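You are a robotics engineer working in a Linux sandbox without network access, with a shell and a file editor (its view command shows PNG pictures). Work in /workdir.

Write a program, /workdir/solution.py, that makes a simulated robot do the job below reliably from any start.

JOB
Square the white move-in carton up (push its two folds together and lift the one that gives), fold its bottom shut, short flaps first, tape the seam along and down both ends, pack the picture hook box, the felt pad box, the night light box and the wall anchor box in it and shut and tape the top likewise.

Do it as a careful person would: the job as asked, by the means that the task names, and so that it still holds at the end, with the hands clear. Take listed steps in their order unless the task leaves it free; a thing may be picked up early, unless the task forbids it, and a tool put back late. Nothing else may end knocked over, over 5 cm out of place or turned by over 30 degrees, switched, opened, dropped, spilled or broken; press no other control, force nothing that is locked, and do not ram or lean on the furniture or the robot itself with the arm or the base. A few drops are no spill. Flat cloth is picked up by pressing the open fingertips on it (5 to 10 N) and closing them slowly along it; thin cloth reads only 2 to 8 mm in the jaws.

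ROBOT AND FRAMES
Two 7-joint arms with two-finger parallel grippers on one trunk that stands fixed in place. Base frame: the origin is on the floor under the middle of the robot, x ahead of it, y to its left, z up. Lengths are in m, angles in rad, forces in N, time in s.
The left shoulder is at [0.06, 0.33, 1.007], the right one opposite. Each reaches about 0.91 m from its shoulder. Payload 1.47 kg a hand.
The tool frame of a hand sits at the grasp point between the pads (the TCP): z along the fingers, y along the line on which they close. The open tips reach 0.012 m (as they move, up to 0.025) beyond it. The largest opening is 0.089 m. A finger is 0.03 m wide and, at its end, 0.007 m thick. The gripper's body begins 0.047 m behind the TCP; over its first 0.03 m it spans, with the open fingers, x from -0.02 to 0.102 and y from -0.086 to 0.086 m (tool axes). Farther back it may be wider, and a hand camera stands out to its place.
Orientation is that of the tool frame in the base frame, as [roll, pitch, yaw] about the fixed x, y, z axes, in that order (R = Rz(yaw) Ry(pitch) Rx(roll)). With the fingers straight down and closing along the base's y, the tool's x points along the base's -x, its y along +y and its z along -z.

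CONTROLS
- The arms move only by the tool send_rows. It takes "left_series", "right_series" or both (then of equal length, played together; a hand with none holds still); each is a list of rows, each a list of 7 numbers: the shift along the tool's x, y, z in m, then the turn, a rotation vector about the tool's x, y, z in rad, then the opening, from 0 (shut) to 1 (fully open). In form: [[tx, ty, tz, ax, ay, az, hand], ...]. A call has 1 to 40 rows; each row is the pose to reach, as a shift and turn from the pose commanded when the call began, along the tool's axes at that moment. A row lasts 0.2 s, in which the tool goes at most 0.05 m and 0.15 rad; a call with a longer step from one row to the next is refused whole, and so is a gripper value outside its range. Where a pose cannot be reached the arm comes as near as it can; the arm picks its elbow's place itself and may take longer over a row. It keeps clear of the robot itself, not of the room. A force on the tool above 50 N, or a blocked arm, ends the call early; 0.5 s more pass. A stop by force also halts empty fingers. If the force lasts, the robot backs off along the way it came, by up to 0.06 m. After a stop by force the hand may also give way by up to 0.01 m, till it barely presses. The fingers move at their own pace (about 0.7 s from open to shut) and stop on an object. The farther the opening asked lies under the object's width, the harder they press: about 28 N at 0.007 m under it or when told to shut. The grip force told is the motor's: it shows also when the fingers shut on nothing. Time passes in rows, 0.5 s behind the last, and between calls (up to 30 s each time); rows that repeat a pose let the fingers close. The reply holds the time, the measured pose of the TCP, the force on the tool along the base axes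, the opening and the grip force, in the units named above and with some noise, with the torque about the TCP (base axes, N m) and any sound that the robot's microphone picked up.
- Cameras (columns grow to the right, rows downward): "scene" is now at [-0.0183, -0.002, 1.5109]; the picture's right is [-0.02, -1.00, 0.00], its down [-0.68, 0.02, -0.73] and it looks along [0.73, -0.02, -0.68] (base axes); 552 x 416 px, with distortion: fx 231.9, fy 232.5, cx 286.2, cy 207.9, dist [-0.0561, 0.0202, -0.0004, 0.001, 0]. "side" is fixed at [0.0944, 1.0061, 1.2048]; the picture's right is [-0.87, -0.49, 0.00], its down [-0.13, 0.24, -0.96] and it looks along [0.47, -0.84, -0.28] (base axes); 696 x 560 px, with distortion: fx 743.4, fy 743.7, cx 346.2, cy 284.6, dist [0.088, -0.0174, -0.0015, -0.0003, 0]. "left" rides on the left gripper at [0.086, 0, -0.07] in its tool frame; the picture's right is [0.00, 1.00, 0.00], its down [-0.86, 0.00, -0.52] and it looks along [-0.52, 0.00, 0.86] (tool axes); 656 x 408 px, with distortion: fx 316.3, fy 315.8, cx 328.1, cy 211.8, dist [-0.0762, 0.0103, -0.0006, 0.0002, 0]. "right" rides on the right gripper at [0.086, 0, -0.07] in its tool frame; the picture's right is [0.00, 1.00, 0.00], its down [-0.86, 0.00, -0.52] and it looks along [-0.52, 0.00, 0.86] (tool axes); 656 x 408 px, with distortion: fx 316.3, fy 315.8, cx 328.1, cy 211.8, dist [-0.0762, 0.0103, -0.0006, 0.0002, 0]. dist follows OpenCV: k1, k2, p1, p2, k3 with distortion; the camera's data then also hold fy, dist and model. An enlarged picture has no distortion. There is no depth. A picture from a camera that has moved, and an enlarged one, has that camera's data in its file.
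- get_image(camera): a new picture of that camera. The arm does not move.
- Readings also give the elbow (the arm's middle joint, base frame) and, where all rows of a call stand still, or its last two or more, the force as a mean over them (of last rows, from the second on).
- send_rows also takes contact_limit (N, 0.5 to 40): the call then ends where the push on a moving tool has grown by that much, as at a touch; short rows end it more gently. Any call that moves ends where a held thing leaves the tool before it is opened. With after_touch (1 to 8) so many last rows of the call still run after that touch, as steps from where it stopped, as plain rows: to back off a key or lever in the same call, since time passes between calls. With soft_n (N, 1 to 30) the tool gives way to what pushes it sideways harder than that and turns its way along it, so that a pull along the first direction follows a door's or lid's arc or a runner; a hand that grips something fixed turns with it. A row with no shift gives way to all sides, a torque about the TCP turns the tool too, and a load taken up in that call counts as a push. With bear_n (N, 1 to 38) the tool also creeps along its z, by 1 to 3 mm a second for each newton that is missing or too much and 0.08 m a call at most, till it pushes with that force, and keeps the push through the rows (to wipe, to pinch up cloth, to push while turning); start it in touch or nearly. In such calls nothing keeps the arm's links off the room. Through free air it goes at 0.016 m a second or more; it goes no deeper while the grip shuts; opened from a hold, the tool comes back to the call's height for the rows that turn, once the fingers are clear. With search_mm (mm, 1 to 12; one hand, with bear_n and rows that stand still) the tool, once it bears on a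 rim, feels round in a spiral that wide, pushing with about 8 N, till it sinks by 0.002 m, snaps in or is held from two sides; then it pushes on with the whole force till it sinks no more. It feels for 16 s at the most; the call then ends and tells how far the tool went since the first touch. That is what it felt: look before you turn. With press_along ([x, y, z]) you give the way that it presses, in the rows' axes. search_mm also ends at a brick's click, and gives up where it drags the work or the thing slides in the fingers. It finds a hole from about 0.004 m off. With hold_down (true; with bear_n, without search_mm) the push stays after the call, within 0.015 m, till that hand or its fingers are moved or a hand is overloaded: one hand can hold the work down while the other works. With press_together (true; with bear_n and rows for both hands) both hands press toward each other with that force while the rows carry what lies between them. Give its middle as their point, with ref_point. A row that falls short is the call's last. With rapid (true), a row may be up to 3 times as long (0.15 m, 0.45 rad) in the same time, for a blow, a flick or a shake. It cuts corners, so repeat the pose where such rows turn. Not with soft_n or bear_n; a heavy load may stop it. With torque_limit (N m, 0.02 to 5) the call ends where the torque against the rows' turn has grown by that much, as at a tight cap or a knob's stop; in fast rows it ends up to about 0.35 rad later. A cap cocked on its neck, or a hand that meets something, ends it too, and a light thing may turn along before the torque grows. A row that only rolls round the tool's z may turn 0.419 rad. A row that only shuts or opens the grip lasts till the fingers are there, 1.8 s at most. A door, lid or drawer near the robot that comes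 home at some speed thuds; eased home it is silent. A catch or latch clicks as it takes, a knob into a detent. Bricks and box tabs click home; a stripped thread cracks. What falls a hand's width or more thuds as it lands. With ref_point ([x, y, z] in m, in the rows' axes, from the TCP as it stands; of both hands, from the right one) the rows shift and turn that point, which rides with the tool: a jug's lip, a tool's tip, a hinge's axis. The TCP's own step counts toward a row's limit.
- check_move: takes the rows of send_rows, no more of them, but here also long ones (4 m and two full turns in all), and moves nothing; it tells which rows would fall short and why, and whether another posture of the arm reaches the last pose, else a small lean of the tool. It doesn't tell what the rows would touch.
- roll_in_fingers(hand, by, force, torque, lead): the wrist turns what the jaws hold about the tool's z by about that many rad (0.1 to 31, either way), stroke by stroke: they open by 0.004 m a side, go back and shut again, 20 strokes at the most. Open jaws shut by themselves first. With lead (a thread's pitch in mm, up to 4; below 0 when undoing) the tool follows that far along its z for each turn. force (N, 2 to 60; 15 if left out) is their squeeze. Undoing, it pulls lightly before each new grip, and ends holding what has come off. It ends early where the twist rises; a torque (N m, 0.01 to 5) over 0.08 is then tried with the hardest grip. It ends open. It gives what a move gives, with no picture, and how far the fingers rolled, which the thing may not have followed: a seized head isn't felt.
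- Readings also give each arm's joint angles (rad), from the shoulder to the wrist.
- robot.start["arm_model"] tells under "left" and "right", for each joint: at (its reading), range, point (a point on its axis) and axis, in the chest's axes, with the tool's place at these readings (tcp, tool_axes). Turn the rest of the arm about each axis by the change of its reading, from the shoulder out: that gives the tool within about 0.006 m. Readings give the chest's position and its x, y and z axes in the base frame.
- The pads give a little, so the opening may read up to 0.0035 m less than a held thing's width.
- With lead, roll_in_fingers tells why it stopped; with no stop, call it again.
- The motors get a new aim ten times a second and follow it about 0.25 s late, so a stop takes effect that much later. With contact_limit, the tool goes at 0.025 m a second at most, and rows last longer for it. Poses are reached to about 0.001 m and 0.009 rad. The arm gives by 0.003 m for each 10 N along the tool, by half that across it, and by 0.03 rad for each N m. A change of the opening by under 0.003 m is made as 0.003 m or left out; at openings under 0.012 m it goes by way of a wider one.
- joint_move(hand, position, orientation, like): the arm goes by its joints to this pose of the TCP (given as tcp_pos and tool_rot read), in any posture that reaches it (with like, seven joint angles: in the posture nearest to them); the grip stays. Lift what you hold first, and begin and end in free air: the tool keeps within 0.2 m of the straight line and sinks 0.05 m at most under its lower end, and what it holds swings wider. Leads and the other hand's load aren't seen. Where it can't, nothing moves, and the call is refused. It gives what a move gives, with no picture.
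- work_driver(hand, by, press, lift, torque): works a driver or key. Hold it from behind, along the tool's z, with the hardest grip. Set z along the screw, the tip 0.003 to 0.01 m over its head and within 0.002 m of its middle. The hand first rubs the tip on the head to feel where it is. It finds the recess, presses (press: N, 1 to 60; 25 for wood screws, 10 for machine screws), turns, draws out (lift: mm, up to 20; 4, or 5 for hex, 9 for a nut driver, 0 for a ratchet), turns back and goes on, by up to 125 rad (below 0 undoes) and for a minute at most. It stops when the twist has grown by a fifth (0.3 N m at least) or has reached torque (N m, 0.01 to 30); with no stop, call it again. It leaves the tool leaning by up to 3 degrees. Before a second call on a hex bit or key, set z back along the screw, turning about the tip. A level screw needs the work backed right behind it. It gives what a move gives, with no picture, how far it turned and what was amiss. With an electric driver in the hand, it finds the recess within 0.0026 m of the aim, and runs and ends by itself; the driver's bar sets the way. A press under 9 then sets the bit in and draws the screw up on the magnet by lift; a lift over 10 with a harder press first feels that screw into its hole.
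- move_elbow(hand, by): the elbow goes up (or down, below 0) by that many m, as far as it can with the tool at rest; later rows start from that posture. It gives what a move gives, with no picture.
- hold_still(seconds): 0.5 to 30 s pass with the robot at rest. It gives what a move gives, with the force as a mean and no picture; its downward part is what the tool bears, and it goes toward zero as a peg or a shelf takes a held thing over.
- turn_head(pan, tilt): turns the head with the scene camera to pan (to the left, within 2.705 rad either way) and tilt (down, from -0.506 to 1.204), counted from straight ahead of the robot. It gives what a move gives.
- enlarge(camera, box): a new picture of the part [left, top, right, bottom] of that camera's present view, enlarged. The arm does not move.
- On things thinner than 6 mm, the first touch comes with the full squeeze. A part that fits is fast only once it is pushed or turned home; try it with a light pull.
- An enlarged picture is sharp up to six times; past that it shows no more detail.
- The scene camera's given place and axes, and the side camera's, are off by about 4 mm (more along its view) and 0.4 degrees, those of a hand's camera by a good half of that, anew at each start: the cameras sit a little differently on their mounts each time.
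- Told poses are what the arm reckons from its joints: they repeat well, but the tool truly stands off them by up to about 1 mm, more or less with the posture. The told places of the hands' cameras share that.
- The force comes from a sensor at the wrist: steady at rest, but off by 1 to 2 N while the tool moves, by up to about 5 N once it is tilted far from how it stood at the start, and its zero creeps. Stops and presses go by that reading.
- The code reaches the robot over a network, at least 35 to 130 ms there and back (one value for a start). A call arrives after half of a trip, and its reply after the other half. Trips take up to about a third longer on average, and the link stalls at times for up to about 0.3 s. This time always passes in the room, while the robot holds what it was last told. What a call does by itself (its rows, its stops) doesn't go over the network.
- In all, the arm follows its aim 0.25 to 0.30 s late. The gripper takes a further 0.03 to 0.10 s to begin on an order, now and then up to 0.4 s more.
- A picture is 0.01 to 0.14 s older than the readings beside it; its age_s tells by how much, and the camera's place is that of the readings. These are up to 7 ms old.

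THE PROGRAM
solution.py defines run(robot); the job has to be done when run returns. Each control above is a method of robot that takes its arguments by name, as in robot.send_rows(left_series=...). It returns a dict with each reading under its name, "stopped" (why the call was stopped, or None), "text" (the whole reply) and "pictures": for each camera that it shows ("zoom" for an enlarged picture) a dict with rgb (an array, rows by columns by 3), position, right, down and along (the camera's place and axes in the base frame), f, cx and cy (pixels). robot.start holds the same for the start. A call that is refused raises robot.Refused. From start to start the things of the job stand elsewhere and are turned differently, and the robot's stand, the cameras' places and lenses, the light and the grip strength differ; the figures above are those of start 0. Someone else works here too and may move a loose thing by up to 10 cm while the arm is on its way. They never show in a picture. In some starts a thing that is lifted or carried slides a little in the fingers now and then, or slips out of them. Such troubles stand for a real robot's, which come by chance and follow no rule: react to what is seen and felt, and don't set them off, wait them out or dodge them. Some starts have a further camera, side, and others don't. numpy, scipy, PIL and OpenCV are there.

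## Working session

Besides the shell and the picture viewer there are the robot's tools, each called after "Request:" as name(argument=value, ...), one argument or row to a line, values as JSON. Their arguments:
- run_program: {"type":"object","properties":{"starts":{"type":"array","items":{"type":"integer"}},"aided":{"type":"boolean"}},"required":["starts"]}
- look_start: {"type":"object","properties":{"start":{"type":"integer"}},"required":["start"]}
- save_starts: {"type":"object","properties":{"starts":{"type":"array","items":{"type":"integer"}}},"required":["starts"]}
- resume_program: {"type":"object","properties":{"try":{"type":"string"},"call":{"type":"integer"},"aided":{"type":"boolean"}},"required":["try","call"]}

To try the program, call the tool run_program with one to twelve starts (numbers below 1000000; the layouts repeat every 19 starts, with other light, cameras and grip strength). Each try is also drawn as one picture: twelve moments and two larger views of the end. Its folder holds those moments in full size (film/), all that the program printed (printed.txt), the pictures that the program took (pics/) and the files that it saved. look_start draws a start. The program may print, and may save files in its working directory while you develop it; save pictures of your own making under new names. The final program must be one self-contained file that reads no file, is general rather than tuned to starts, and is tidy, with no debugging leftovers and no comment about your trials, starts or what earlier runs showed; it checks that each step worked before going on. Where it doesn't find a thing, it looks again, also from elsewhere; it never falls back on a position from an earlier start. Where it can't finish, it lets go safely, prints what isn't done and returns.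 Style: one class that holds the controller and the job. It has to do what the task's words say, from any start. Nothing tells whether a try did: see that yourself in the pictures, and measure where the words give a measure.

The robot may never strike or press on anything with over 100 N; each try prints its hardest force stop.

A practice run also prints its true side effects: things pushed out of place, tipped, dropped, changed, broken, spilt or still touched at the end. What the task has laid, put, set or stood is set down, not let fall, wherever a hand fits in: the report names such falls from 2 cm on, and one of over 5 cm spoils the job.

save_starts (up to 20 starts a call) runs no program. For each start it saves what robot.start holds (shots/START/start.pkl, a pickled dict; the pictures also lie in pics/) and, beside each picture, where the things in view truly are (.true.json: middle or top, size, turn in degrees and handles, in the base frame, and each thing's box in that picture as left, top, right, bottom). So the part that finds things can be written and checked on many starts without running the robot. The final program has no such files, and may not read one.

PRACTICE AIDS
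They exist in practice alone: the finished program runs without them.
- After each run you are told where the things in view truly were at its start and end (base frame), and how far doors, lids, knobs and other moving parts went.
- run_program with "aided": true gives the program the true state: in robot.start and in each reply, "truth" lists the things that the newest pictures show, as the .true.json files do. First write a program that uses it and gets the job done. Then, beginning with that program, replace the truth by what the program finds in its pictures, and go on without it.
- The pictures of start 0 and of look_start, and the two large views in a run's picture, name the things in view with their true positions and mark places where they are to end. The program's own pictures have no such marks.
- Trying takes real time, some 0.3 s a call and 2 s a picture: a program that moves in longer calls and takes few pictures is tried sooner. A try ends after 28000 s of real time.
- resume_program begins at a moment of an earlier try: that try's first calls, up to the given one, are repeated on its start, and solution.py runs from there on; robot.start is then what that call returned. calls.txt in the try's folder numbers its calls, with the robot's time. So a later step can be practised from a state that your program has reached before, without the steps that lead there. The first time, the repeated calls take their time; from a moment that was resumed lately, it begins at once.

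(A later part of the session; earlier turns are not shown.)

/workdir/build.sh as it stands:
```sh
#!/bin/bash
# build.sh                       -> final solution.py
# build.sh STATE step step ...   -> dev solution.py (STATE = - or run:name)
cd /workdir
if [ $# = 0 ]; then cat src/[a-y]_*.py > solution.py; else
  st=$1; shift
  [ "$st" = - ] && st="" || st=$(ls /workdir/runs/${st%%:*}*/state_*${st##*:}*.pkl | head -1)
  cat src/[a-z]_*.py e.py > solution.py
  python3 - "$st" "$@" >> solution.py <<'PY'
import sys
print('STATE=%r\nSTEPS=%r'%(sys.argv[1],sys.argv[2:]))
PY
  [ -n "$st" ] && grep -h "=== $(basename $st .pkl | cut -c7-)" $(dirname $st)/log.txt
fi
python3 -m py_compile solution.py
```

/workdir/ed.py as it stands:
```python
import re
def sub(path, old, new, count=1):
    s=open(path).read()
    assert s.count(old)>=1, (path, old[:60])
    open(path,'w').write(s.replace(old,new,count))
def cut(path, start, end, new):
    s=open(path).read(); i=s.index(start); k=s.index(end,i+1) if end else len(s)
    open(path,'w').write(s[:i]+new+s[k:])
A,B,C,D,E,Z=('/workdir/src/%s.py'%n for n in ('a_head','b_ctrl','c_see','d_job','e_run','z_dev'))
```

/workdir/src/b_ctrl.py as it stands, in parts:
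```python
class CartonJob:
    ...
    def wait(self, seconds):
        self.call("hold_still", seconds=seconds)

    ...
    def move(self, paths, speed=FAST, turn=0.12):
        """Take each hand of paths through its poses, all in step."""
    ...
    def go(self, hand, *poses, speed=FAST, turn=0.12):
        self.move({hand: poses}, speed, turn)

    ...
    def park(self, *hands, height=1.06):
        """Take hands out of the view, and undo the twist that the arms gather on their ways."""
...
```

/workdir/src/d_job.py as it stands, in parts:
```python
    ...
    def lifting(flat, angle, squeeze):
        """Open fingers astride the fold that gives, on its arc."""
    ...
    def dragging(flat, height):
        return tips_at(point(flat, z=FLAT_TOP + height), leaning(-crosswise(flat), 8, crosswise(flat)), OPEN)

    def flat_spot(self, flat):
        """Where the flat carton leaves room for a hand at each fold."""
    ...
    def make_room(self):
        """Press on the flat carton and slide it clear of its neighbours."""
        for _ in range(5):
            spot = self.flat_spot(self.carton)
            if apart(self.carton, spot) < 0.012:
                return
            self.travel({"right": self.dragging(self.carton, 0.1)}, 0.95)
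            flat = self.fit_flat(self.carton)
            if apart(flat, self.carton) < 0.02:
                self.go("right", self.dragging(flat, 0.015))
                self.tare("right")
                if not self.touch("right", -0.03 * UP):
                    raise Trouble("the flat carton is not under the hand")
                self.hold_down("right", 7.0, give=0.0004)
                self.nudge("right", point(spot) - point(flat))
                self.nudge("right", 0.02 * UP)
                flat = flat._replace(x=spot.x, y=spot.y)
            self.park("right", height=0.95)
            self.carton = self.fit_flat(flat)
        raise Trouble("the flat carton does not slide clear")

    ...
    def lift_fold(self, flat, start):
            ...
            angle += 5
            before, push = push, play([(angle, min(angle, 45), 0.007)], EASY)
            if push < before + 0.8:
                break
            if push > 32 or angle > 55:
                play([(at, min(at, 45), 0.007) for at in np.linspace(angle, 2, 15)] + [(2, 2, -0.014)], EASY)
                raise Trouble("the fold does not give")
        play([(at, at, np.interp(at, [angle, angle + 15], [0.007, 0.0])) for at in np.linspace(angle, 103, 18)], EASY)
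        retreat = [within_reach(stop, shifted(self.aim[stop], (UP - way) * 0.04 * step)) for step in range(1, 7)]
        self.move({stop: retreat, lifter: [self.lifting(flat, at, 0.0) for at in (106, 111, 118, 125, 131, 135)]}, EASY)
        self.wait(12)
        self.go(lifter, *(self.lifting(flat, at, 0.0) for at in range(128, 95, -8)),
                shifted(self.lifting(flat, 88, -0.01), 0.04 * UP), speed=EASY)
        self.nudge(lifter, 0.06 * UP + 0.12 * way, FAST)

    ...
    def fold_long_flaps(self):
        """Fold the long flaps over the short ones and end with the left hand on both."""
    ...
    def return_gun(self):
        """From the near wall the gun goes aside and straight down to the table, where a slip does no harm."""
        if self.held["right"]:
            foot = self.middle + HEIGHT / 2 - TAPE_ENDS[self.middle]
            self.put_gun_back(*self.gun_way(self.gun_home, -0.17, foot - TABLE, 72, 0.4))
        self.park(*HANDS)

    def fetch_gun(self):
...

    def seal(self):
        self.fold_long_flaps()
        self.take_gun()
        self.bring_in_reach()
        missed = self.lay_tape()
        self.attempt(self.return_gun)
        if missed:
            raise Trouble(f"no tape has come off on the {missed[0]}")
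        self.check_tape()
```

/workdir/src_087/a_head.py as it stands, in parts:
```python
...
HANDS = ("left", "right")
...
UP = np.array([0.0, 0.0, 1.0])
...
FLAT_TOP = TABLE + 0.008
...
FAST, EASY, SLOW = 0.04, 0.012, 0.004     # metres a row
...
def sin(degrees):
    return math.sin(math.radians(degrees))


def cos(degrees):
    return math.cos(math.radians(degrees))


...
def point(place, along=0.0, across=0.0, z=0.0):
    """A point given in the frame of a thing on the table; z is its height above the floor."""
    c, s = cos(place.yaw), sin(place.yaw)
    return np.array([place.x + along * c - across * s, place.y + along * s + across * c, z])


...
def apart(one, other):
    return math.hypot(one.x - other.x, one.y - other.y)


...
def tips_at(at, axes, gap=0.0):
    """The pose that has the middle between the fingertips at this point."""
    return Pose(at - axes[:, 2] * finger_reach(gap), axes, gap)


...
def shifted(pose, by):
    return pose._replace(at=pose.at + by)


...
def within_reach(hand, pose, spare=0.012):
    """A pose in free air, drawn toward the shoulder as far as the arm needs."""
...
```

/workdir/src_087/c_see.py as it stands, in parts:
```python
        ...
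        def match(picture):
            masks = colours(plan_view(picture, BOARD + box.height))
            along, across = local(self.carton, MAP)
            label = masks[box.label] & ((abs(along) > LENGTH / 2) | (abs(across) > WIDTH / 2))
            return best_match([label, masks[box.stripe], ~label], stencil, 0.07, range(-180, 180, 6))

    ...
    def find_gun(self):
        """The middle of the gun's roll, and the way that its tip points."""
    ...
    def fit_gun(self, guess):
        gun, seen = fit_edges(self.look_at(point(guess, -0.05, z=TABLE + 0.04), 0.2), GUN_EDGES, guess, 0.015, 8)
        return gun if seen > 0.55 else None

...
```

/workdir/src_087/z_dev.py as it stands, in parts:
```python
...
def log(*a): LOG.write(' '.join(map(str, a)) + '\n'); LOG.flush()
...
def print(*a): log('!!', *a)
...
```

View /workdir/v/a.png

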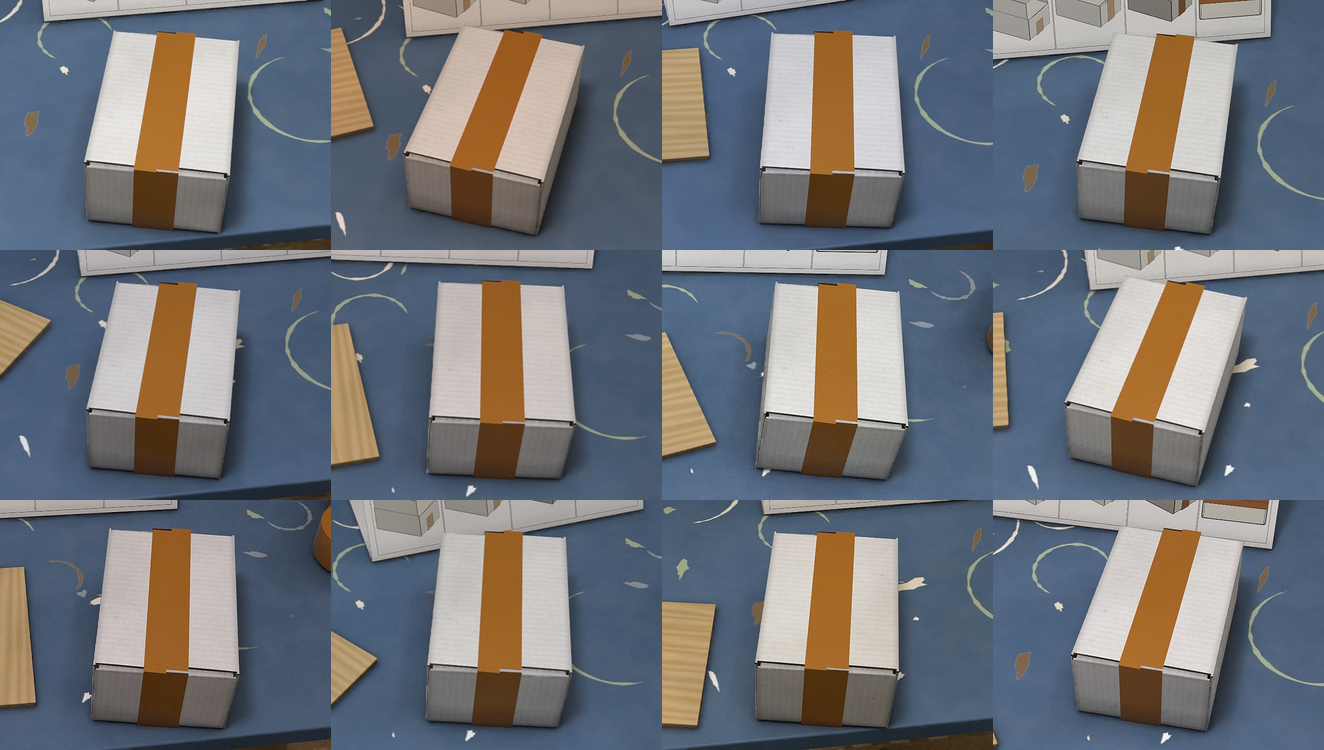

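```bash
cd /workdir && sed -n 24,100p runs/088_start99*/log.txt | cut -c1-170
```

```text
  found 2 (0.5943,-0.3217,-120.1) lw=90 
  fit 15 (0.5943,-0.3217,-120.1) -> (0.5956,-0.3249,-120.1) seen 0.96 0.1s
  spot (0.5956,-0.3249,-120.1) -> (0.5256,-0.2549,-120.1) room 0.083 foot 0.030 reach [0.045 0.145 0.235 0.252 0.019 0.081]
17 R0.597,-0.326,0.862 F0.1,-0.2,-0.1 | 
18 R0.594,-0.323,0.859 F0.1,0.0,-0.1 | 
  fit 16 (0.5956,-0.3249,-120.1) -> (0.5931,-0.3255,-119.5) seen 0.92 0.1s
20 R0.591,-0.324,0.774 F-0.1,-0.1,-0.1 | 
21 R0.591,-0.324,0.766 F0.2,-0.1,-0.8 TOUCH | 
22 R0.591,-0.324,0.766 F2.3,0.0,-5.6 | 
23 R0.526,-0.255,0.766 F-1.6,1.9,-4.8 QR-0.1,0.3,0.3,2.3,-0.5,0.4,1.1 | 
24 R0.523,-0.253,0.784 F0.1,-0.3,0.4 | 
25 R0.378,-0.639,1.078 F-0.1,0.1,-0.1 | 
  fit 17 (0.5256,-0.2549,-119.5) -> (0.5374,-0.2642,-125.7) seen 0.96 0.1s
  spot (0.5374,-0.2642,-125.7) -> (0.5174,-0.1942,-125.7) room 0.079 foot 0.016 reach [0.053 0.093 0.233 0.258 0.018 0.07 ]
27 R0.536,-0.262,0.860 F0.1,-0.4,-0.5 | 
  fit 18 (0.5374,-0.2642,-125.7) -> (0.5349,-0.2630,-125.5) seen 0.81 0.4s
29 R0.534,-0.260,0.775 F0.2,-0.1,0.1 | 
30 R0.534,-0.261,0.766 F0.0,-0.1,-0.8 TOUCH | 
31 R0.534,-0.261,0.766 F1.2,0.1,-4.5 | 
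32 R0.534,-0.261,0.766 F1.9,0.5,-6.6 | 
33 R0.517,-0.192,0.766 F0.6,1.0,-5.2 | 
34 R0.516,-0.193,0.783 F-0.1,0.1,0.0 | 
35 R0.381,-0.641,1.079 F-0.8,-0.1,-0.5 | 
36 R0.381,-0.641,1.079 F0.1,-0.1,-0.4 | 
37 R0.380,-0.640,1.079 F0.0,0.0,-0.2 JOINTMOVE | 
  fit 19 (0.5174,-0.1942,-125.5) -> (0.5206,-0.1967,-127.1) seen 0.94 0.1s
  spot (0.5206,-0.1967,-127.1) -> (0.5206,-0.1667,-127.1) room 0.057 foot 0.018 reach [0.055 0.085 0.243 0.251 0.017 0.082]
39 R0.520,-0.198,0.861 F0.4,0.0,0.0 | 
  fit 20 (0.5206,-0.1967,-127.1) -> (0.5193,-0.1961,-127.5) seen 0.82 0.2s
41 R0.519,-0.196,0.775 F-0.1,0.3,0.0 | 
42 R0.519,-0.196,0.766 F0.4,-0.1,-0.6 TOUCH | 
43 R0.519,-0.196,0.766 F1.6,0.4,-4.4 | 
44 R0.519,-0.196,0.766 F2.3,-0.3,-6.5 | 
45 R0.521,-0.168,0.766 F0.6,2.3,-5.8 | 
46 R0.519,-0.168,0.783 F0.4,0.0,0.0 | 
47 R0.379,-0.642,1.079 F0.7,-0.1,-0.1 | 
48 R0.379,-0.641,1.079 F0.0,-0.2,-0.3 | 
  fit 21 (0.5206,-0.1667,-127.5) -> (0.5206,-0.1724,-128.1) seen 0.82 0.1s
  spot (0.5206,-0.1724,-128.1) -> (0.5206,-0.1524,-128.1) room 0.046 foot 0.018 reach [0.055 0.08  0.247 0.245 0.016 0.089]
50 R0.518,-0.172,0.860 F-0.1,-0.2,-0.6 | 
  fit 22 (0.5206,-0.1724,-128.1) -> (0.5212,-0.1724,-127.9) seen 0.83 0.1s
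52 R0.519,-0.171,0.775 F0.1,-0.5,-0.4 | 
53 R0.519,-0.172,0.766 F0.0,0.0,-0.2 TOUCH | 
54 R0.520,-0.172,0.766 F2.3,2.1,-5.6 | 
55 R0.520,-0.172,0.766 F2.1,2.1,-5.6 | 
56 R0.520,-0.172,0.766 F3.3,1.8,-8.1 | 
57 R0.520,-0.153,0.766 F0.1,3.2,-7.5 | 
58 R0.518,-0.152,0.782 F0.2,0.3,0.4 | 
59 R0.380,-0.641,1.078 F-0.3,0.4,0.5 | 
60 R0.380,-0.641,1.078 F-0.1,0.4,0.1 | 
  fit 23 (0.5206,-0.1524,-127.9) -> (0.5212,-0.1549,-128.7) seen 0.82 0.1s
  spot (0.5212,-0.1549,-128.7) -> (0.5212,-0.1349,-128.7) room 0.029 foot 0.018 reach [0.058 0.079 0.253 0.238 0.017 0.099]
62 R0.519,-0.153,0.860 F0.5,0.1,0.6 | 
  fit 24 (0.5212,-0.1549,-128.7) -> (0.5212,-0.1561,-129.5) seen 0.80 0.1s
64 R0.520,-0.154,0.774 F0.0,0.3,0.4 | 
65 R0.519,-0.154,0.766 F0.0,-0.2,-0.9 TOUCH | 
66 R0.519,-0.154,0.766 F0.8,0.5,-4.0 | 
67 R0.519,-0.154,0.766 F2.2,1.1,-6.8 | 
68 R0.521,-0.134,0.766 F0.0,3.1,-5.7 | 
69 R0.519,-0.133,0.782 F0.3,0.0,0.0 | 
70 R0.380,-0.641,1.078 F0.0,-0.3,-0.2 | 
71 R0.380,-0.641,1.078 F-0.2,-0.4,-0.3 | 
  fit 25 (0.5212,-0.1349,-129.5) -> (0.5231,-0.1367,-129.1) seen 0.96 0.1s
!! Trouble: the flat carton does not slide clear
  where attempt:1700 square_up:993 make_room:982
=== trouble72 call 72 t=120 carton (0.5231,-0.1367,-129.1) L-0.5,-0.1,-0.3,1.8,-0.0,1.4,-0.7 R-0.5,-0.1,-0.2,1.9,-0.0,1.4,-0.8
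  fit 26 (0.5231,-0.1367,-129.1) -> (0.5241,-0.1347,-129.4) seen 0.81 0.1s
  fit 27 (0.5231,-0.1367,-129.1) -> (0.5016,-0.1332,-131.9) seen 0.43 0.1s
  fit 28 (0.5231,-0.1367,-129.1) -> (0.4981,-0.1102,-130.7) seen 0.33 0.2s
  fit 29 (0.5231,-0.1367,-129.1) -> (0.5231,-0.1337,-129.3) seen 0.31 0.2s
  fit 30 (0.5231,-0.1367,-129.1) -> (0.5211,-0.1352,-129.9) seen 0.52 0.1s
  fit 31 (0.5231,-0.1367,-129.1) -> (0.4961,-0.1612,-131.0) seen 0.41 0.1s
  fit 32 (0.5231,-0.1367,-129.1) -> (0.5106,-0.1412,-131.2) seen 0.32 0.1s
  fit 33 (0.5231,-0.1367,-129.1) -> (0.5276,-0.1232,-135.1) seen 0.33 0.1s
  fit 34 (0.5231,-0.1367,-129.1) -> (0.5126,-0.1387,-132.4) seen 0.36 0.1s
  fit 35 (0.5231,-0.1367,-129.1) -> (0.5046,-0.1507,-131.5) seen 0.34 0.1s
  found 2 (0.5241,-0.1347,-129.4) lw=90 
```

```bash
cd /workdir && cp -r src src_088 && grep -n "def crosswise" -A4 src/a_head.py && grep -n "def leaning" -A6 src/a_head.py && grep -n "def tips_at" -A6 src/a_head.py && grep -n "def touching" -A8 src/a_head.py && python3 - <<'EOF'
import re,glob
# yaw drift of every first drag in the dev logs
rows=[]
for f in sorted(glob.glob('/workdir/runs/0[6-8]*/log.txt')):
    L=open(f).read().split('\n')
    for i,l in enumerate(L):
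        m=re.match(r'  spot \(([-\d.]+),([-\d.]+),([-\d.]+)\) -> \(([-\d.]+),([-\d.]+),([-\d.]+)\)',l)
        if not m or '=== s02' in '\n'.join(L[:i]): continue
        v=list(map(float,m.groups()))
        if abs(v[2]-v[5])>0.1: continue
        for k in range(i+1,min(i+16,len(L))):
            m2=re.match(r'  fit \d+ \(([-\d.]+),([-\d.]+),([-\d.]+)\) -> \(([-\d.]+),([-\d.]+),([-\d.]+)\)',L[k])
            if m2:
                w=list(map(float,m2.groups()))
                if abs(w[0]-v[3])<1e-4 and abs(w[1]-v[4])<1e-4 and abs(v[3]-v[0])+abs(v[4]-v[1])>0.05:
                    import math
                    a=math.radians(v[2]); dx,dy=v[3]-v[0],v[4]-v[1]
                    rows.append((f.split('/')[-2],round(v[2]),round(dx*math.cos(a)+dy*math.sin(a),3),round(-dx*math.sin(a)+dy*math.cos(a),3),round(w[5]-w[2],1),round(math.hypot(w[3]-w[0],w[4]-w[1]),3))); break
for r in sorted(rows,key=lambda r:r[1]): print(r)
EOF
```

```text
164:def crosswise(place):
165-    """The direction across a thing that points away from the robot."""
166-    return heading(wrap(place.yaw + 90, 180))
167-
168-
130:def leaning(toward, degrees, camera):
131-    """Tool axes with the fingers down and the wrist leaning toward a direction."""
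132-    return frame(-UP * cos(degrees) - toward * sin(degrees), camera)
133-
134-
135-def finger_reach(gap):
136-    """How far the fingertips stand beyond the TCP at this opening."""
140:def tips_at(at, axes, gap=0.0):
141-    """The pose that has the middle between the fingertips at this point."""
142-    return Pose(at - axes[:, 2] * finger_reach(gap), axes, gap)
143-
144-
145-def touching(at, normal, axes, gap=0.0):
146-    """The pose whose fingertips just touch the face that has this point and normal."""
145:def touching(at, normal, axes, gap=0.0):
146-    """The pose whose fingertips just touch the face that has this point and normal."""
147-    depth = 0.014 * abs(axes[:, 0] @ normal) + (gap / 2 + 0.007) * abs(axes[:, 1] @ normal)
148-    return tips_at(at + normal * depth, axes, gap)
149-
150-
151-def shifted(pose, by):
152-    return pose._replace(at=pose.at + by)
153-
('088_start99', -126, -0.045, -0.057, -1.6, 0.004)
('088_start99', -120, -0.025, -0.096, -6.2, 0.015)
('071_start4', -118, -0.011, -0.085, -2.2, 0.007)
('072_start4', -118, -0.011, -0.085, -2.6, 0.008)
('080_start42', -118, -0.015, -0.077, -2.4, 0.009)
('079_start29', -105, -0.035, -0.061, -4.0, 0.008)
('088_start104', -102, 0.001, -0.102, -2.2, 0.009)
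('088_start104', -100, -0.011, -0.053, -2.2, 0.008)
('072_start9', -99, -0.01, -0.133, -3.0, 0.013)
('079_start26', -96, -0.036, -0.044, -2.6, 0.005)
('080_start45', -96, -0.036, -0.044, -1.6, 0.011)
('072_start13', -91, 0.031, -0.08, -1.8, 0.016)
('088_start108', -91, 0.021, -0.06, -0.4, 0.014)
('079_start30', -90, 0.02, -0.13, 1.4, 0.035)
('083_start51', -90, 0.02, -0.05, -0.2, 0.009)
('071_start11', -89, 0.018, -0.13, 0.0, 0.02)
('072_start11', -89, 0.018, -0.13, 0.6, 0.025)
('080_start49', -89, 0.018, -0.13, 1.0, 0.025)
('088_start96', -89, -0.04, -0.01, -1.8, 0.013)
('088_start106', -88, 0.016, -0.131, 0.6, 0.032)
('088_start112', -69, -0.056, 0.022, 0.0, 0.011)
('079_start33', -68, -0.066, -0.081, -3.6, 0.023)
('083_start55', -68, -0.056, 0.022, -0.2, 0.011)
('088_start109', -68, -0.065, -0.081, -2.6, 0.025)
('083_start52', -67, -0.067, -0.08, -5.4, 0.027)
('080_start34', 88, 0.056, 0.142, 0.8, 0.016)
('071_start15', 89, 0.028, 0.16, 4.0, 0.02)
('080_start34', 89, -0.02, 0.04, 0.4, 0.006)
('083_start53', 89, 0.027, 0.16, 3.0, 0.018)
('088_start110', 89, 0.027, 0.161, 2.4, 0.019)
```

```bash
cd /workdir && python3 - <<'EOF'
from ed import *
sub(D,'''        retreat = [within_reach(stop, shifted(self.aim[stop], (UP - way) * 0.04 * step)) for step in range(1, 7)]
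        self.move({stop: retreat, lifter: [self.lifting(flat, at, 0.0) for at in (106, 111, 118, 125, 131, 135)]}, EASY)
        self.wait(12)
        self.go(lifter, *(self.lifting(flat, at, 0.0) for at in range(128, 95, -8)),
                shifted(self.lifting(flat, 88, -0.01), 0.04 * UP), speed=EASY)
''','''        arc = [within_reach(lifter, self.lifting(flat, at, 0.0), 0.005) for at in (96, 106, 111, 118, 125, 131, 135)]
        retreat = [self.aim[stop]]
        while len(retreat) < len(arc):
            retreat.append(within_reach(stop, shifted(retreat[-1], (UP - way) * 0.04)))
        self.move({stop: retreat[1:], lifter: arc[1:]}, EASY)
        self.wait(12)
        self.go(lifter, *arc[::-1], shifted(self.lifting(flat, 88, -0.01), 0.04 * UP), speed=EASY)
''')
sub(D,'''        for _ in range(5):
            spot = self.flat_spot(self.carton)
            if apart(self.carton, spot) < 0.012:
''','''        for near_enough in (0.012, 0.012, 0.022, 0.022, 0.032):
            spot = self.flat_spot(self.carton)
            if apart(self.carton, spot) < near_enough:
''')
sub(D,'''        return tips_at(point(flat, z=FLAT_TOP + height), leaning''','''        return tips_at(point(flat, -0.02, z=FLAT_TOP + height), leaning''')
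sub(D,'''    def seal(self):
        self.fold_long_flaps()
''','''    def seal(self):
        self.park("right")
        self.gun = self.fit_gun(self.gun) or self.find_gun()
        self.fold_long_flaps()
''')
EOF
grep -n "def spare_reach" -A14 src/a_head.py; ./build.sh - '0:2'
```

```text
189:def spare_reach(hand, pose):
190-    """How far the wrist stays inside the range of its arm, neither stretched nor folded."""
191-    z = pose.axes[:, 2]
192-    offset = pose.at - 0.247 * z - SHOULDERS[hand]
193-    axial = offset @ z
194-    span = np.hypot(axial, np.sqrt(np.maximum((offset ** 2).sum(-1) - axial ** 2, 0.0)) - 0.076)
195-    return np.minimum(0.645 - span, span - 0.125)
196-
197-
198-def within_reach(hand, pose, spare=0.012):
199-    """A pose in free air, drawn toward the shoulder as far as the arm needs."""
200-    back = unit((SHOULDERS[hand] - pose.at) * [1, 1, 0])
201-    for distance in np.arange(0.0, 0.2, 0.002):
202-        if spare_reach(hand, shifted(pose, back * distance)) > spare:
203-            return shifted(pose, back * distance)
```

```bash
cd /workdir && python3 - <<'EOF'
from ed import *
sub(D,'''        self.park("right")
        self.gun = self.fit_gun(self.gun) or''','''        self.park(*HANDS)
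        self.gun = self.fit_gun(self.gun) or''')
EOF
./build.sh - '0:2'
```

```text
(no output)
```

Request:
run_program(
  starts=[99,110,104,109,106,29],
)

```text
start 99: the program ran to its end; ended at 391 s after 190 calls; force stops 0; side effects: none; picture: runs/089_start99/film.png
truly, at the start (base frame, m): white move-in carton middle [0.628, -0.256, 0.742], turned -120.0 degrees; picture hook box middle [0.729, 0.182, 0.766], turned 109.0 degrees; white move-in carton inside top [0.59, -0.234, 0.818], turned -120.0 degrees; felt pad box middle [0.691, 0.292, 0.763], turned 109.0 degrees; night light box middle [0.635, 0.149, 0.768], turned 109.0 degrees; wall anchor box middle [0.596, 0.258, 0.765], turned 109.0 degrees; white move-in carton back bottom flap middle [0.476, -0.342, 0.751], turned to 0.0 degrees (shut 90.0, open 0.0); white move-in carton right bottom flap middle [0.462, -0.374, 0.744], turned to -0.0 degrees (shut 90.0, open 0.0); white move-in carton front bottom flap middle [0.552, -0.212, 0.742], turned to 0.0 degrees (shut 90.0, open 0.0); white move-in carton left bottom flap middle [0.573, -0.183, 0.748], turned to 0.0 degrees (shut 90.0, open 0.0); white move-in carton back wall middle [0.553, -0.386, 0.751], turned to 178.0 degrees (shut 90.0, open 0.0); white move-in carton left wall middle [0.646, -0.226, 0.748], turned to 2.0 degrees (shut 90.0, open 0.0); white move-in carton back top flap middle [0.63, -0.431, 0.751], turned to 0.0 degrees (shut 90.0, open 0.0)
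truly, at the end (base frame, m): white move-in carton middle [0.599, 0.118, 0.785], turned -107.0 degrees; picture hook box middle [0.73, 0.184, 0.766], turned 110.0 degrees; white move-in carton inside top [0.548, 0.102, 0.856], turned -107.0 degrees; felt pad box middle [0.691, 0.293, 0.763], turned 110.0 degrees; night light box middle [0.642, 0.163, 0.768], turned 115.0 degrees; wall anchor box middle [0.597, 0.259, 0.765], turned 110.0 degrees; red tape gun middle [0.617, -0.576, 0.769], turned -14.0 degrees
truly, parts that move: white move-in carton back bottom flap turns from 90 (shut) to 0 (open) degrees: 0 at the start, 0 to 0.2 on the way, 0.2 at the end; white move-in carton right bottom flap turns from 90 (shut) to 0 (open) degrees: -0 at the start, -0.1 to -0 on the way, -0.1 at the end; white move-in carton front bottom flap turns from 90 (shut) to 0 (open) degrees: 0 at the start, 0 to 2.9 on the way, 1.3 at the end; white move-in carton left bottom flap turns from 90 (shut) to 0 (open) degrees: 0 at the start, 0 to 1 on the way, 0.3 at the end; white move-in carton back wall turns from 90 (shut) to 0 (open) degrees: 178 at the start, 53.2 to 178 on the way, 120.5 at the end; white move-in carton left wall turns from 90 (shut) to 0 (open) degrees: 2 at the start, 2 to 126.8 on the way, 59.5 at the end; white move-in carton back top flap turns from 90 (shut) to 0 (open) degrees: 0 at the start, 0 to 0.2 on the way, 0.2 at the end; white move-in carton front top flap turns from 90 (shut) to 0 (open) degrees: 0 at the start, 0 to 1 on the way, 1 at the end

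start 110: the program ran to its end; ended at 108 s after 55 calls; force stops 0; side effects: none; picture: runs/089_start110/film.png
truly, at the start (base frame, m): white move-in carton middle [0.709, -0.347, 0.742], turned 90.0 degrees; picture hook box middle [0.682, 0.032, 0.766], turned 79.0 degrees; white move-in carton inside top [0.754, -0.347, 0.818], turned 90.0 degrees; felt pad box middle [0.704, 0.145, 0.763], turned 79.0 degrees; night light box middle [0.584, 0.05, 0.768], turned 79.0 degrees; wall anchor box middle [0.606, 0.164, 0.765], turned 79.0 degrees; white move-in carton front top flap middle [0.62, -0.347, 0.742], turned to 0.0 degrees (shut 90.0, open 0.0); white move-in carton left top flap middle [0.624, -0.382, 0.748], turned to 0.0 degrees (shut 90.0, open 0.0); white move-in carton back top flap middle [0.62, -0.197, 0.751], turned to 0.0 degrees (shut 90.0, open 0.0); white move-in carton right top flap middle [0.624, -0.162, 0.744], turned to -0.0 degrees (shut 90.0, open 0.0); white move-in carton left wall middle [0.709, -0.382, 0.748], turned to 2.0 degrees (shut 90.0, open 0.0); white move-in carton back wall middle [0.709, -0.197, 0.751], turned to 178.0 degrees (shut 90.0, open 0.0)
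truly, at the end (base frame, m): white move-in carton middle [0.548, -0.308, 0.742], turned 91.0 degrees; picture hook box middle [0.682, 0.032, 0.766], turned 79.0 degrees; white move-in carton inside top [0.593, -0.307, 0.818], turned 91.0 degrees; felt pad box middle [0.704, 0.145, 0.763], turned 79.0 degrees; night light box middle [0.584, 0.05, 0.768], turned 79.0 degrees; wall anchor box middle [0.606, 0.164, 0.765], turned 79.0 degrees; white move-in carton right wall middle [0.546, -0.2, 0.819], turned to 92.6 degrees (shut 90.0, open 0.0); white move-in carton right top flap middle [0.461, -0.201, 0.819], turned to -0.0 degrees (shut 90.0, open 0.0); white move-in carton right bottom flap middle [0.631, -0.198, 0.819], turned to -0.0 degrees (shut 90.0, open 0.0); white move-in carton back wall middle [0.548, -0.315, 0.895], turned to 87.4 degrees (shut 90.0, open 0.0); white move-in carton back top flap middle [0.46, -0.317, 0.895], turned to 0.0 degrees (shut 90.0, open 0.0); white move-in carton back bottom flap middle [0.637, -0.313, 0.895], turned to 0.0 degrees (shut 90.0, open 0.0); white move-in carton left top flap middle [0.465, -0.425, 0.819], turned to 0.0 degrees (shut 90.0, open 0.0); white move-in carton left wall middle [0.55, -0.423, 0.819], turned to 92.6 degrees (shut 90.0, open 0.0); spares board middle [0.644, 0.098, 0.744], turned 79.0 degrees; white move-in carton left bottom flap middle [0.635, -0.422, 0.819], turned to 0.0 degrees (shut 90.0, open 0.0)
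truly, parts that move: white move-in carton front top flap turns from 90 (shut) to 0 (open) degrees: 0 at the start, 0 to 0 on the way, 0 at the end; white move-in carton left top flap turns from 90 (shut) to 0 (open) degrees: 0 at the start, 0 to 0 on the way, 0 at the end; white move-in carton back top flap turns from 90 (shut) to 0 (open) degrees: 0 at the start, 0 to 0 on the way, 0 at the end; white move-in carton right top flap turns from 90 (shut) to 0 (open) degrees: -0 at the start, -0 to -0 on the way, -0 at the end; white move-in carton left wall turns from 90 (shut) to 0 (open) degrees: 2 at the start, 2 to 135 on the way, 92.6 at the end; white move-in carton back wall turns from 90 (shut) to 0 (open) degrees: 178 at the start, 45 to 178 on the way, 87.4 at the end; white move-in carton right wall turns from 90 (shut) to 0 (open) degrees: 2 at the start, 2 to 135 on the way, 92.6 at the end; white move-in carton back bottom flap turns from 90 (shut) to 0 (open) degrees: 0 at the start, 0 to 0 on the way, 0 at the end

start 104: the program ran to its end; ended at 114 s after 57 calls; force stops 0; side effects: none; picture: runs/089_start104/film.png
truly, at the start (base frame, m): white move-in carton middle [0.645, -0.234, 0.742], turned -100.0 degrees; picture hook box middle [0.69, 0.113, 0.766], turned -175.0 degrees; white move-in carton inside top [0.601, -0.226, 0.818], turned -100.0 degrees; felt pad box middle [0.575, 0.103, 0.763], turned -175.0 degrees; night light box middle [0.699, 0.013, 0.768], turned -175.0 degrees; wall anchor box middle [0.583, 0.003, 0.765], turned -175.0 degrees; spares board middle [0.637, 0.058, 0.744], turned -175.0 degrees; white move-in carton left bottom flap middle [0.567, -0.185, 0.748], turned to 0.0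 degrees (shut 90.0, open 0.0); white move-in carton front bottom flap middle [0.557, -0.219, 0.742], turned to 0.0 degrees (shut 90.0, open 0.0); white move-in carton back bottom flap middle [0.532, -0.366, 0.751], turned to 0.0 degrees (shut 90.0, open 0.0); white move-in carton right bottom flap middle [0.53, -0.402, 0.744], turned to -0.0 degrees (shut 90.0, open 0.0); white move-in carton left wall middle [0.651, -0.199, 0.748], turned to 2.0 degrees (shut 90.0, open 0.0); white move-in carton back wall middle [0.62, -0.381, 0.751], turned to 178.0 degrees (shut 90.0, open 0.0)
truly, at the end (base frame, m): white move-in carton middle [0.522, -0.208, 0.742], turned -105.0 degrees; picture hook box middle [0.69, 0.113, 0.766], turned -175.0 degrees; white move-in carton inside top [0.479, -0.197, 0.818], turned -105.0 degrees; felt pad box middle [0.575, 0.103, 0.763], turned -175.0 degrees; night light box middle [0.699, 0.013, 0.768], turned -175.0 degrees; wall anchor box middle [0.584, 0.008, 0.765], turned -177.0 degrees; white move-in carton right wall middle [0.495, -0.313, 0.819], turned to 92.6 degrees (shut 90.0, open 0.0); white move-in carton right bottom flap middle [0.413, -0.292, 0.819], turned to -0.0 degrees (shut 90.0, open 0.0); white move-in carton right top flap middle [0.577, -0.335, 0.819], turned to -0.0 degrees (shut 90.0, open 0.0); white move-in carton back wall middle [0.524, -0.202, 0.895], turned to 87.4 degrees (shut 90.0, open 0.0); white move-in carton back bottom flap middle [0.438, -0.179, 0.895], turned to -0.0 degrees (shut 90.0, open 0.0); white move-in carton back top flap middle [0.61, -0.224, 0.895], turned to 0.0 degrees (shut 90.0, open 0.0); spares board middle [0.637, 0.058, 0.744], turned -175.0 degrees; red tape gun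 middle [0.586, -0.562, 0.769], turned 7.0 degrees; white move-in carton left wall middle [0.552, -0.097, 0.819], turned to 92.6 degrees (shut 90.0, open 0.0); white move-in carton left bottom flap middle [0.47, -0.075, 0.819], turned to -0.0 degrees (shut 90.0, open 0.0)
truly, parts that move: white move-in carton left bottom flap turns from 90 (shut) to 0 (open) degrees: 0 at the start, 0 to 0 on the way, -0 at the end; white move-in carton front bottom flap turns from 90 (shut) to 0 (open) degrees: 0 at the start, 0 to 0.2 on the way, 0.2 at the end; white move-in carton back bottom flap turns from 90 (shut) to 0 (open) degrees: 0 at the start, 0 to 0 on the way, -0 at the end; white move-in carton right bottom flap turns from 90 (shut) to 0 (open) degrees: -0 at the start, -0 to -0 on the way, -0 at the end; white move-in carton left wall turns from 90 (shut) to 0 (open) degrees: 2 at the start, 2 to 135 on the way, 92.6 at the end; white move-in carton back wall turns from 90 (shut) to 0 (open) degrees: 178 at the start, 45 to 178 on the way, 87.4 at the end; white move-in carton back top flap turns from 90 (shut) to 0 (open) degrees: 0 at the start, 0 to 0 on the way, 0 at the end; white move-in carton front top flap turns from 90 (shut) to 0 (open) degrees: 0 at the start, 0 to 0 on the way, 0 at the end

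start 109: the program ran to its end; ended at 110 s after 56 calls; force stops 0; side effects: none; picture: runs/089_start109/film.png
truly, at the start (base frame, m): white move-in carton middle [0.596, -0.222, 0.742], turned -68.0 degrees; picture hook box middle [0.61, 0.174, 0.766], turned -134.0 degrees; white move-in carton inside top [0.555, -0.238, 0.818], turned -68.0 degrees; felt pad box middle [0.53, 0.09, 0.763], turned -134.0 degrees; night light box middle [0.682, 0.105, 0.768], turned -134.0 degrees; wall anchor box middle [0.602, 0.021, 0.765], turned -134.0 degrees; white move-in carton front bottom flap middle [0.514, -0.255, 0.742], turned to 0.0 degrees (shut 90.0, open 0.0); white move-in carton left bottom flap middle [0.504, -0.221, 0.748], turned to 0.0 degrees (shut 90.0, open 0.0); spares board middle [0.606, 0.097, 0.744], turned -134.0 degrees; white move-in carton back bottom flap middle [0.569, -0.394, 0.751], turned to 0.0 degrees (shut 90.0, open 0.0); white move-in carton left wall middle [0.583, -0.189, 0.748], turned to 2.0 degrees (shut 90.0, open 0.0); white move-in carton right bottom flap middle [0.586, -0.425, 0.744], turned to -0.0 degrees (shut 90.0, open 0.0); white move-in carton back wall middle [0.652, -0.361, 0.751], turned to 178.0 degrees (shut 90.0, open 0.0); white move-in carton right wall middle [0.665, -0.394, 0.744], turned to 2.0 degrees (shut 90.0, open 0.0); white move-in carton left top flap middle [0.662, -0.158, 0.748], turned to 0.0 degrees (shut 90.0, open 0.0); white move-in carton front top flap middle [0.679, -0.189, 0.742], turned to 0.0 degrees (shut 90.0, open 0.0)
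truly, at the end (base frame, m): white move-in carton middle [0.502, -0.207, 0.742], turned -72.0 degrees; picture hook box middle [0.61, 0.174, 0.766], turned -134.0 degrees; white move-in carton inside top [0.46, -0.22, 0.818], turned -72.0 degrees; felt pad box middle [0.53, 0.09, 0.763], turned -134.0 degrees; night light box middle [0.682, 0.105, 0.768], turned -134.0 degrees; wall anchor box middle [0.602, 0.021, 0.765], turned -134.0 degrees; white move-in carton right wall middle [0.535, -0.31, 0.819], turned to 92.6 degrees (shut 90.0, open 0.0); white move-in carton right bottom flap middle [0.454, -0.336, 0.819], turned to -0.0 degrees (shut 90.0, open 0.0); white move-in carton right top flap middle [0.616, -0.284, 0.819], turned to -0.0 degrees (shut 90.0, open 0.0); white move-in carton back wall middle [0.5, -0.2, 0.895], turned to 87.4 degrees (shut 90.0, open 0.0); white move-in carton back bottom flap middle [0.415, -0.227, 0.895], turned to 0.0 degrees (shut 90.0, open 0.0); white move-in carton back top flap middle [0.585, -0.173, 0.895], turned to 0.0 degrees (shut 90.0, open 0.0); red tape gun middle [0.607, -0.557, 0.769], turned -3.0 degrees; white move-in carton left wall middle [0.467, -0.097, 0.819], turned to 92.6 degrees (shut 90.0, open 0.0); white move-in carton left bottom flap middle [0.386, -0.123, 0.819], turned to 0.0 degrees (shut 90.0, open 0.0); white move-in carton front bottom flap middle [0.418, -0.234, 0.742], turned to 0.3 degrees (shut 90.0, open 0.0)
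truly, parts that move: white move-in carton front bottom flap turns from 90 (shut) to 0 (open) degrees: 0 at the start, 0 to 0.3 on the way, 0.3 at the end; white move-in carton left bottom flap turns from 90 (shut) to 0 (open) degrees: 0 at the start, 0 to 0 on the way, 0 at the end; white move-in carton back bottom flap turns from 90 (shut) to 0 (open) degrees: 0 at the start, 0 to 0 on the way, 0 at the end; white move-in carton left wall turns from 90 (shut) to 0 (open) degrees: 2 at the start, 2 to 135 on the way, 92.6 at the end; white move-in carton right bottom flap turns from 90 (shut) to 0 (open) degrees: -0 at the start, -0 to -0 on the way, -0 at the end; white move-in carton back wall turns from 90 (shut) to 0 (open) degrees: 178 at the start, 45 to 178 on the way, 87.4 at the end; white move-in carton right wall turns from 90 (shut) to 0 (open) degrees: 2 at the start, 2 to 135 on the way, 92.6 at the end; white move-in carton left top flap turns from 90 (shut) to 0 (open) degrees: 0 at the start, 0 to 0 on the way, 0 at the end

start 106: the program ran to its end; ended at 93 s after 47 calls; force stops 0; side effects: none; picture: runs/089_start106/film.png
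truly, at the start (base frame, m): white move-in carton middle [0.59, -0.28, 0.742], turned -90.0 degrees; picture hook box middle [0.538, 0.032, 0.766], turned -79.0 degrees; white move-in carton inside top [0.545, -0.28, 0.818], turned -90.0 degrees; felt pad box middle [0.559, -0.082, 0.763], turned -79.0 degrees; night light box middle [0.636, 0.05, 0.768], turned -79.0 degrees; wall anchor box middle [0.657, -0.064, 0.765], turned -79.0 degrees; white move-in carton back bottom flap middle [0.501, -0.43, 0.751], turned to 0.0 degrees (shut 90.0, open 0.0); white move-in carton right bottom flap middle [0.505, -0.465, 0.744], turned to -0.0 degrees (shut 90.0, open 0.0); white move-in carton back wall middle [0.59, -0.43, 0.751], turned to 178.0 degrees (shut 90.0, open 0.0); white move-in carton right wall middle [0.59, -0.465, 0.744], turned to 2.0 degrees (shut 90.0, open 0.0); white move-in carton front bottom flap middle [0.501, -0.28, 0.742], turned to 0.0 degrees (shut 90.0, open 0.0); white move-in carton left bottom flap middle [0.505, -0.245, 0.748], turned to 0.0 degrees (shut 90.0, open 0.0); white move-in carton back top flap middle [0.679, -0.43, 0.751], turned to 0.0 degrees (shut 90.0, open 0.0); red tape gun middle [0.6, -0.62, 0.769], turned 15.0 degrees; white move-in carton left wall middle [0.59, -0.245, 0.748], turned to 2.0 degrees (shut 90.0, open 0.0); white move-in carton front top flap middle [0.679, -0.28, 0.742], turned to 0.0 degrees (shut 90.0, open 0.0)
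truly, at the end (base frame, m): white move-in carton middle [0.477, -0.298, 0.742], turned -89.0 degrees; picture hook box middle [0.538, 0.032, 0.766], turned -79.0 degrees; white move-in carton inside top [0.433, -0.298, 0.818], turned -89.0 degrees; felt pad box middle [0.559, -0.082, 0.763], turned -79.0 degrees; night light box middle [0.636, 0.05, 0.768], turned -79.0 degrees; wall anchor box middle [0.657, -0.064, 0.765], turned -79.0 degrees; white move-in carton right wall middle [0.479, -0.406, 0.819], turned to 92.6 degrees (shut 90.0, open 0.0); white move-in carton right bottom flap middle [0.394, -0.407, 0.819], turned to -0.0 degrees (shut 90.0, open 0.0); white move-in carton right top flap middle [0.564, -0.404, 0.819], turned to 0.0 degrees (shut 90.0, open 0.0); white move-in carton back wall middle [0.477, -0.29, 0.895], turned to 87.4 degrees (shut 90.0, open 0.0); white move-in carton back bottom flap middle [0.388, -0.292, 0.895], turned to 0.0 degrees (shut 90.0, open 0.0); white move-in carton back top flap middle [0.566, -0.289, 0.895], turned to 0.0 degrees (shut 90.0, open 0.0); red tape gun middle [0.6, -0.62, 0.769], turned 15.0 degrees; spares board middle [0.598, -0.016, 0.744], turned -79.0 degrees; white move-in carton left wall middle [0.475, -0.182, 0.819], turned to 92.6 degrees (shut 90.0, open 0.0); white move-in carton left bottom flap middle [0.39, -0.184, 0.819], turned to -0.0 degrees (shut 90.0, open 0.0)
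truly, parts that move: white move-in carton back bottom flap turns from 90 (shut) to 0 (open) degrees: 0 at the start, 0 to 0 on the way, 0 at the end; white move-in carton right bottom flap turns from 90 (shut) to 0 (open) degrees: -0 at the start, -0 to -0 on the way, -0 at the end; white move-in carton back wall turns from 90 (shut) to 0 (open) degrees: 178 at the start, 45 to 178 on the way, 87.4 at the end; white move-in carton right wall turns from 90 (shut) to 0 (open) degrees: 2 at the start, 2 to 135 on the way, 92.6 at the end; white move-in carton front bottom flap turns from 90 (shut) to 0 (open) degrees: 0 at the start, 0 to 0.1 on the way, 0.1 at the end; white move-in carton left bottom flap turns from 90 (shut) to 0 (open) degrees: 0 at the start, 0 to 0 on the way, -0 at the end; white move-in carton back top flap turns from 90 (shut) to 0 (open) degrees: 0 at the start, 0 to 0 on the way, 0 at the end; white move-in carton left wall turns from 90 (shut) to 0 (open) degrees: 2 at the start, 2 to 135 on the way, 92.6 at the end

start 29: the program ran to its end; ended at 123 s after 66 calls; force stops 0; side effects: none; picture: runs/089_start29/film.png
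truly, at the start (base frame, m): white move-in carton middle [0.655, -0.277, 0.742], turned -106.0 degrees; picture hook box middle [0.63, 0.131, 0.766], turned 78.0 degrees; white move-in carton inside top [0.612, -0.265, 0.818], turned -106.0 degrees; felt pad box middle [0.655, 0.245, 0.763], turned 78.0 degrees; night light box middle [0.533, 0.152, 0.768], turned 78.0 degrees; wall anchor box middle [0.557, 0.266, 0.765], turned 78.0 degrees; white move-in carton front bottom flap middle [0.569, -0.252, 0.742], turned to 0.0 degrees (shut 90.0, open 0.0); white move-in carton left bottom flap middle [0.583, -0.22, 0.748], turned to 0.0 degrees (shut 90.0, open 0.0); white move-in carton back bottom flap middle [0.528, -0.396, 0.751], turned to 0.0 degrees (shut 90.0, open 0.0); white move-in carton right bottom flap middle [0.522, -0.431, 0.744], turned to -0.0 degrees (shut 90.0, open 0.0); spares board middle [0.594, 0.198, 0.744], turned 78.0 degrees; white move-in carton left wall middle [0.664, -0.243, 0.748], turned to 2.0 degrees (shut 90.0, open 0.0); white move-in carton back wall middle [0.613, -0.421, 0.751], turned to 178.0 degrees (shut 90.0, open 0.0)
truly, at the end (base frame, m): white move-in carton middle [0.598, -0.207, 0.742], turned -115.0 degrees; picture hook box middle [0.63, 0.131, 0.766], turned 78.0 degrees; white move-in carton inside top [0.557, -0.188, 0.818], turned -115.0 degrees; felt pad box middle [0.655, 0.245, 0.763], turned 78.0 degrees; night light box middle [0.533, 0.152, 0.768], turned 78.0 degrees; wall anchor box middle [0.557, 0.266, 0.765], turned 78.0 degrees; white move-in carton right wall middle [0.552, -0.305, 0.819], turned to 92.6 degrees (shut 90.0, open 0.0); white move-in carton right bottom flap middle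 [0.475, -0.269, 0.819], turned to -0.0 degrees (shut 90.0, open 0.0); white move-in carton right top flap middle [0.629, -0.341, 0.819], turned to -0.0 degrees (shut 90.0, open 0.0); white move-in carton back wall middle [0.601, -0.2, 0.895], turned to 87.4 degrees (shut 90.0, open 0.0); white move-in carton back bottom flap middle [0.52, -0.163, 0.895], turned to 0.0 degrees (shut 90.0, open 0.0); white move-in carton back top flap middle [0.681, -0.238, 0.895], turned to 0.0 degrees (shut 90.0, open 0.0); spares board middle [0.594, 0.198, 0.744], turned 78.0 degrees; white move-in carton left bottom flap middle [0.57, -0.066, 0.819], turned to 0.0 degrees (shut 90.0, open 0.0); white move-in carton left wall middle [0.647, -0.102, 0.819], turned to 92.6 degrees (shut 90.0, open 0.0); white move-in carton front bottom flap middle [0.517, -0.169, 0.742], turned to 0.1 degrees (shut 90.0, open 0.0)
truly, parts that move: white move-in carton front bottom flap turns from 90 (shut) to 0 (open) degrees: 0 at the start, 0 to 0.1 on the way, 0.1 at the end; white move-in carton left bottom flap turns from 90 (shut) to 0 (open) degrees: 0 at the start, 0 to 0 on the way, 0 at the end; white move-in carton back bottom flap turns from 90 (shut) to 0 (open) degrees: 0 at the start, 0 to 0 on the way, 0 at the end; white move-in carton right bottom flap turns from 90 (shut) to 0 (open) degrees: -0 at the start, -0 to -0 on the way, -0 at the end; white move-in carton left wall turns from 90 (shut) to 0 (open) degrees: 2 at the start, 2 to 135 on the way, 92.6 at the end; white move-in carton back wall turns from 90 (shut) to 0 (open) degrees: 178 at the start, 45 to 178 on the way, 87.4 at the end; white move-in carton right wall turns from 90 (shut) to 0 (open) degrees: 2 at the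 start, 2 to 135 on the way, 92.6 at the end; white move-in carton back top flap turns from 90 (shut) to 0 (open) degrees: 0 at the start, 0 to 0 on the way, 0 at the end
```

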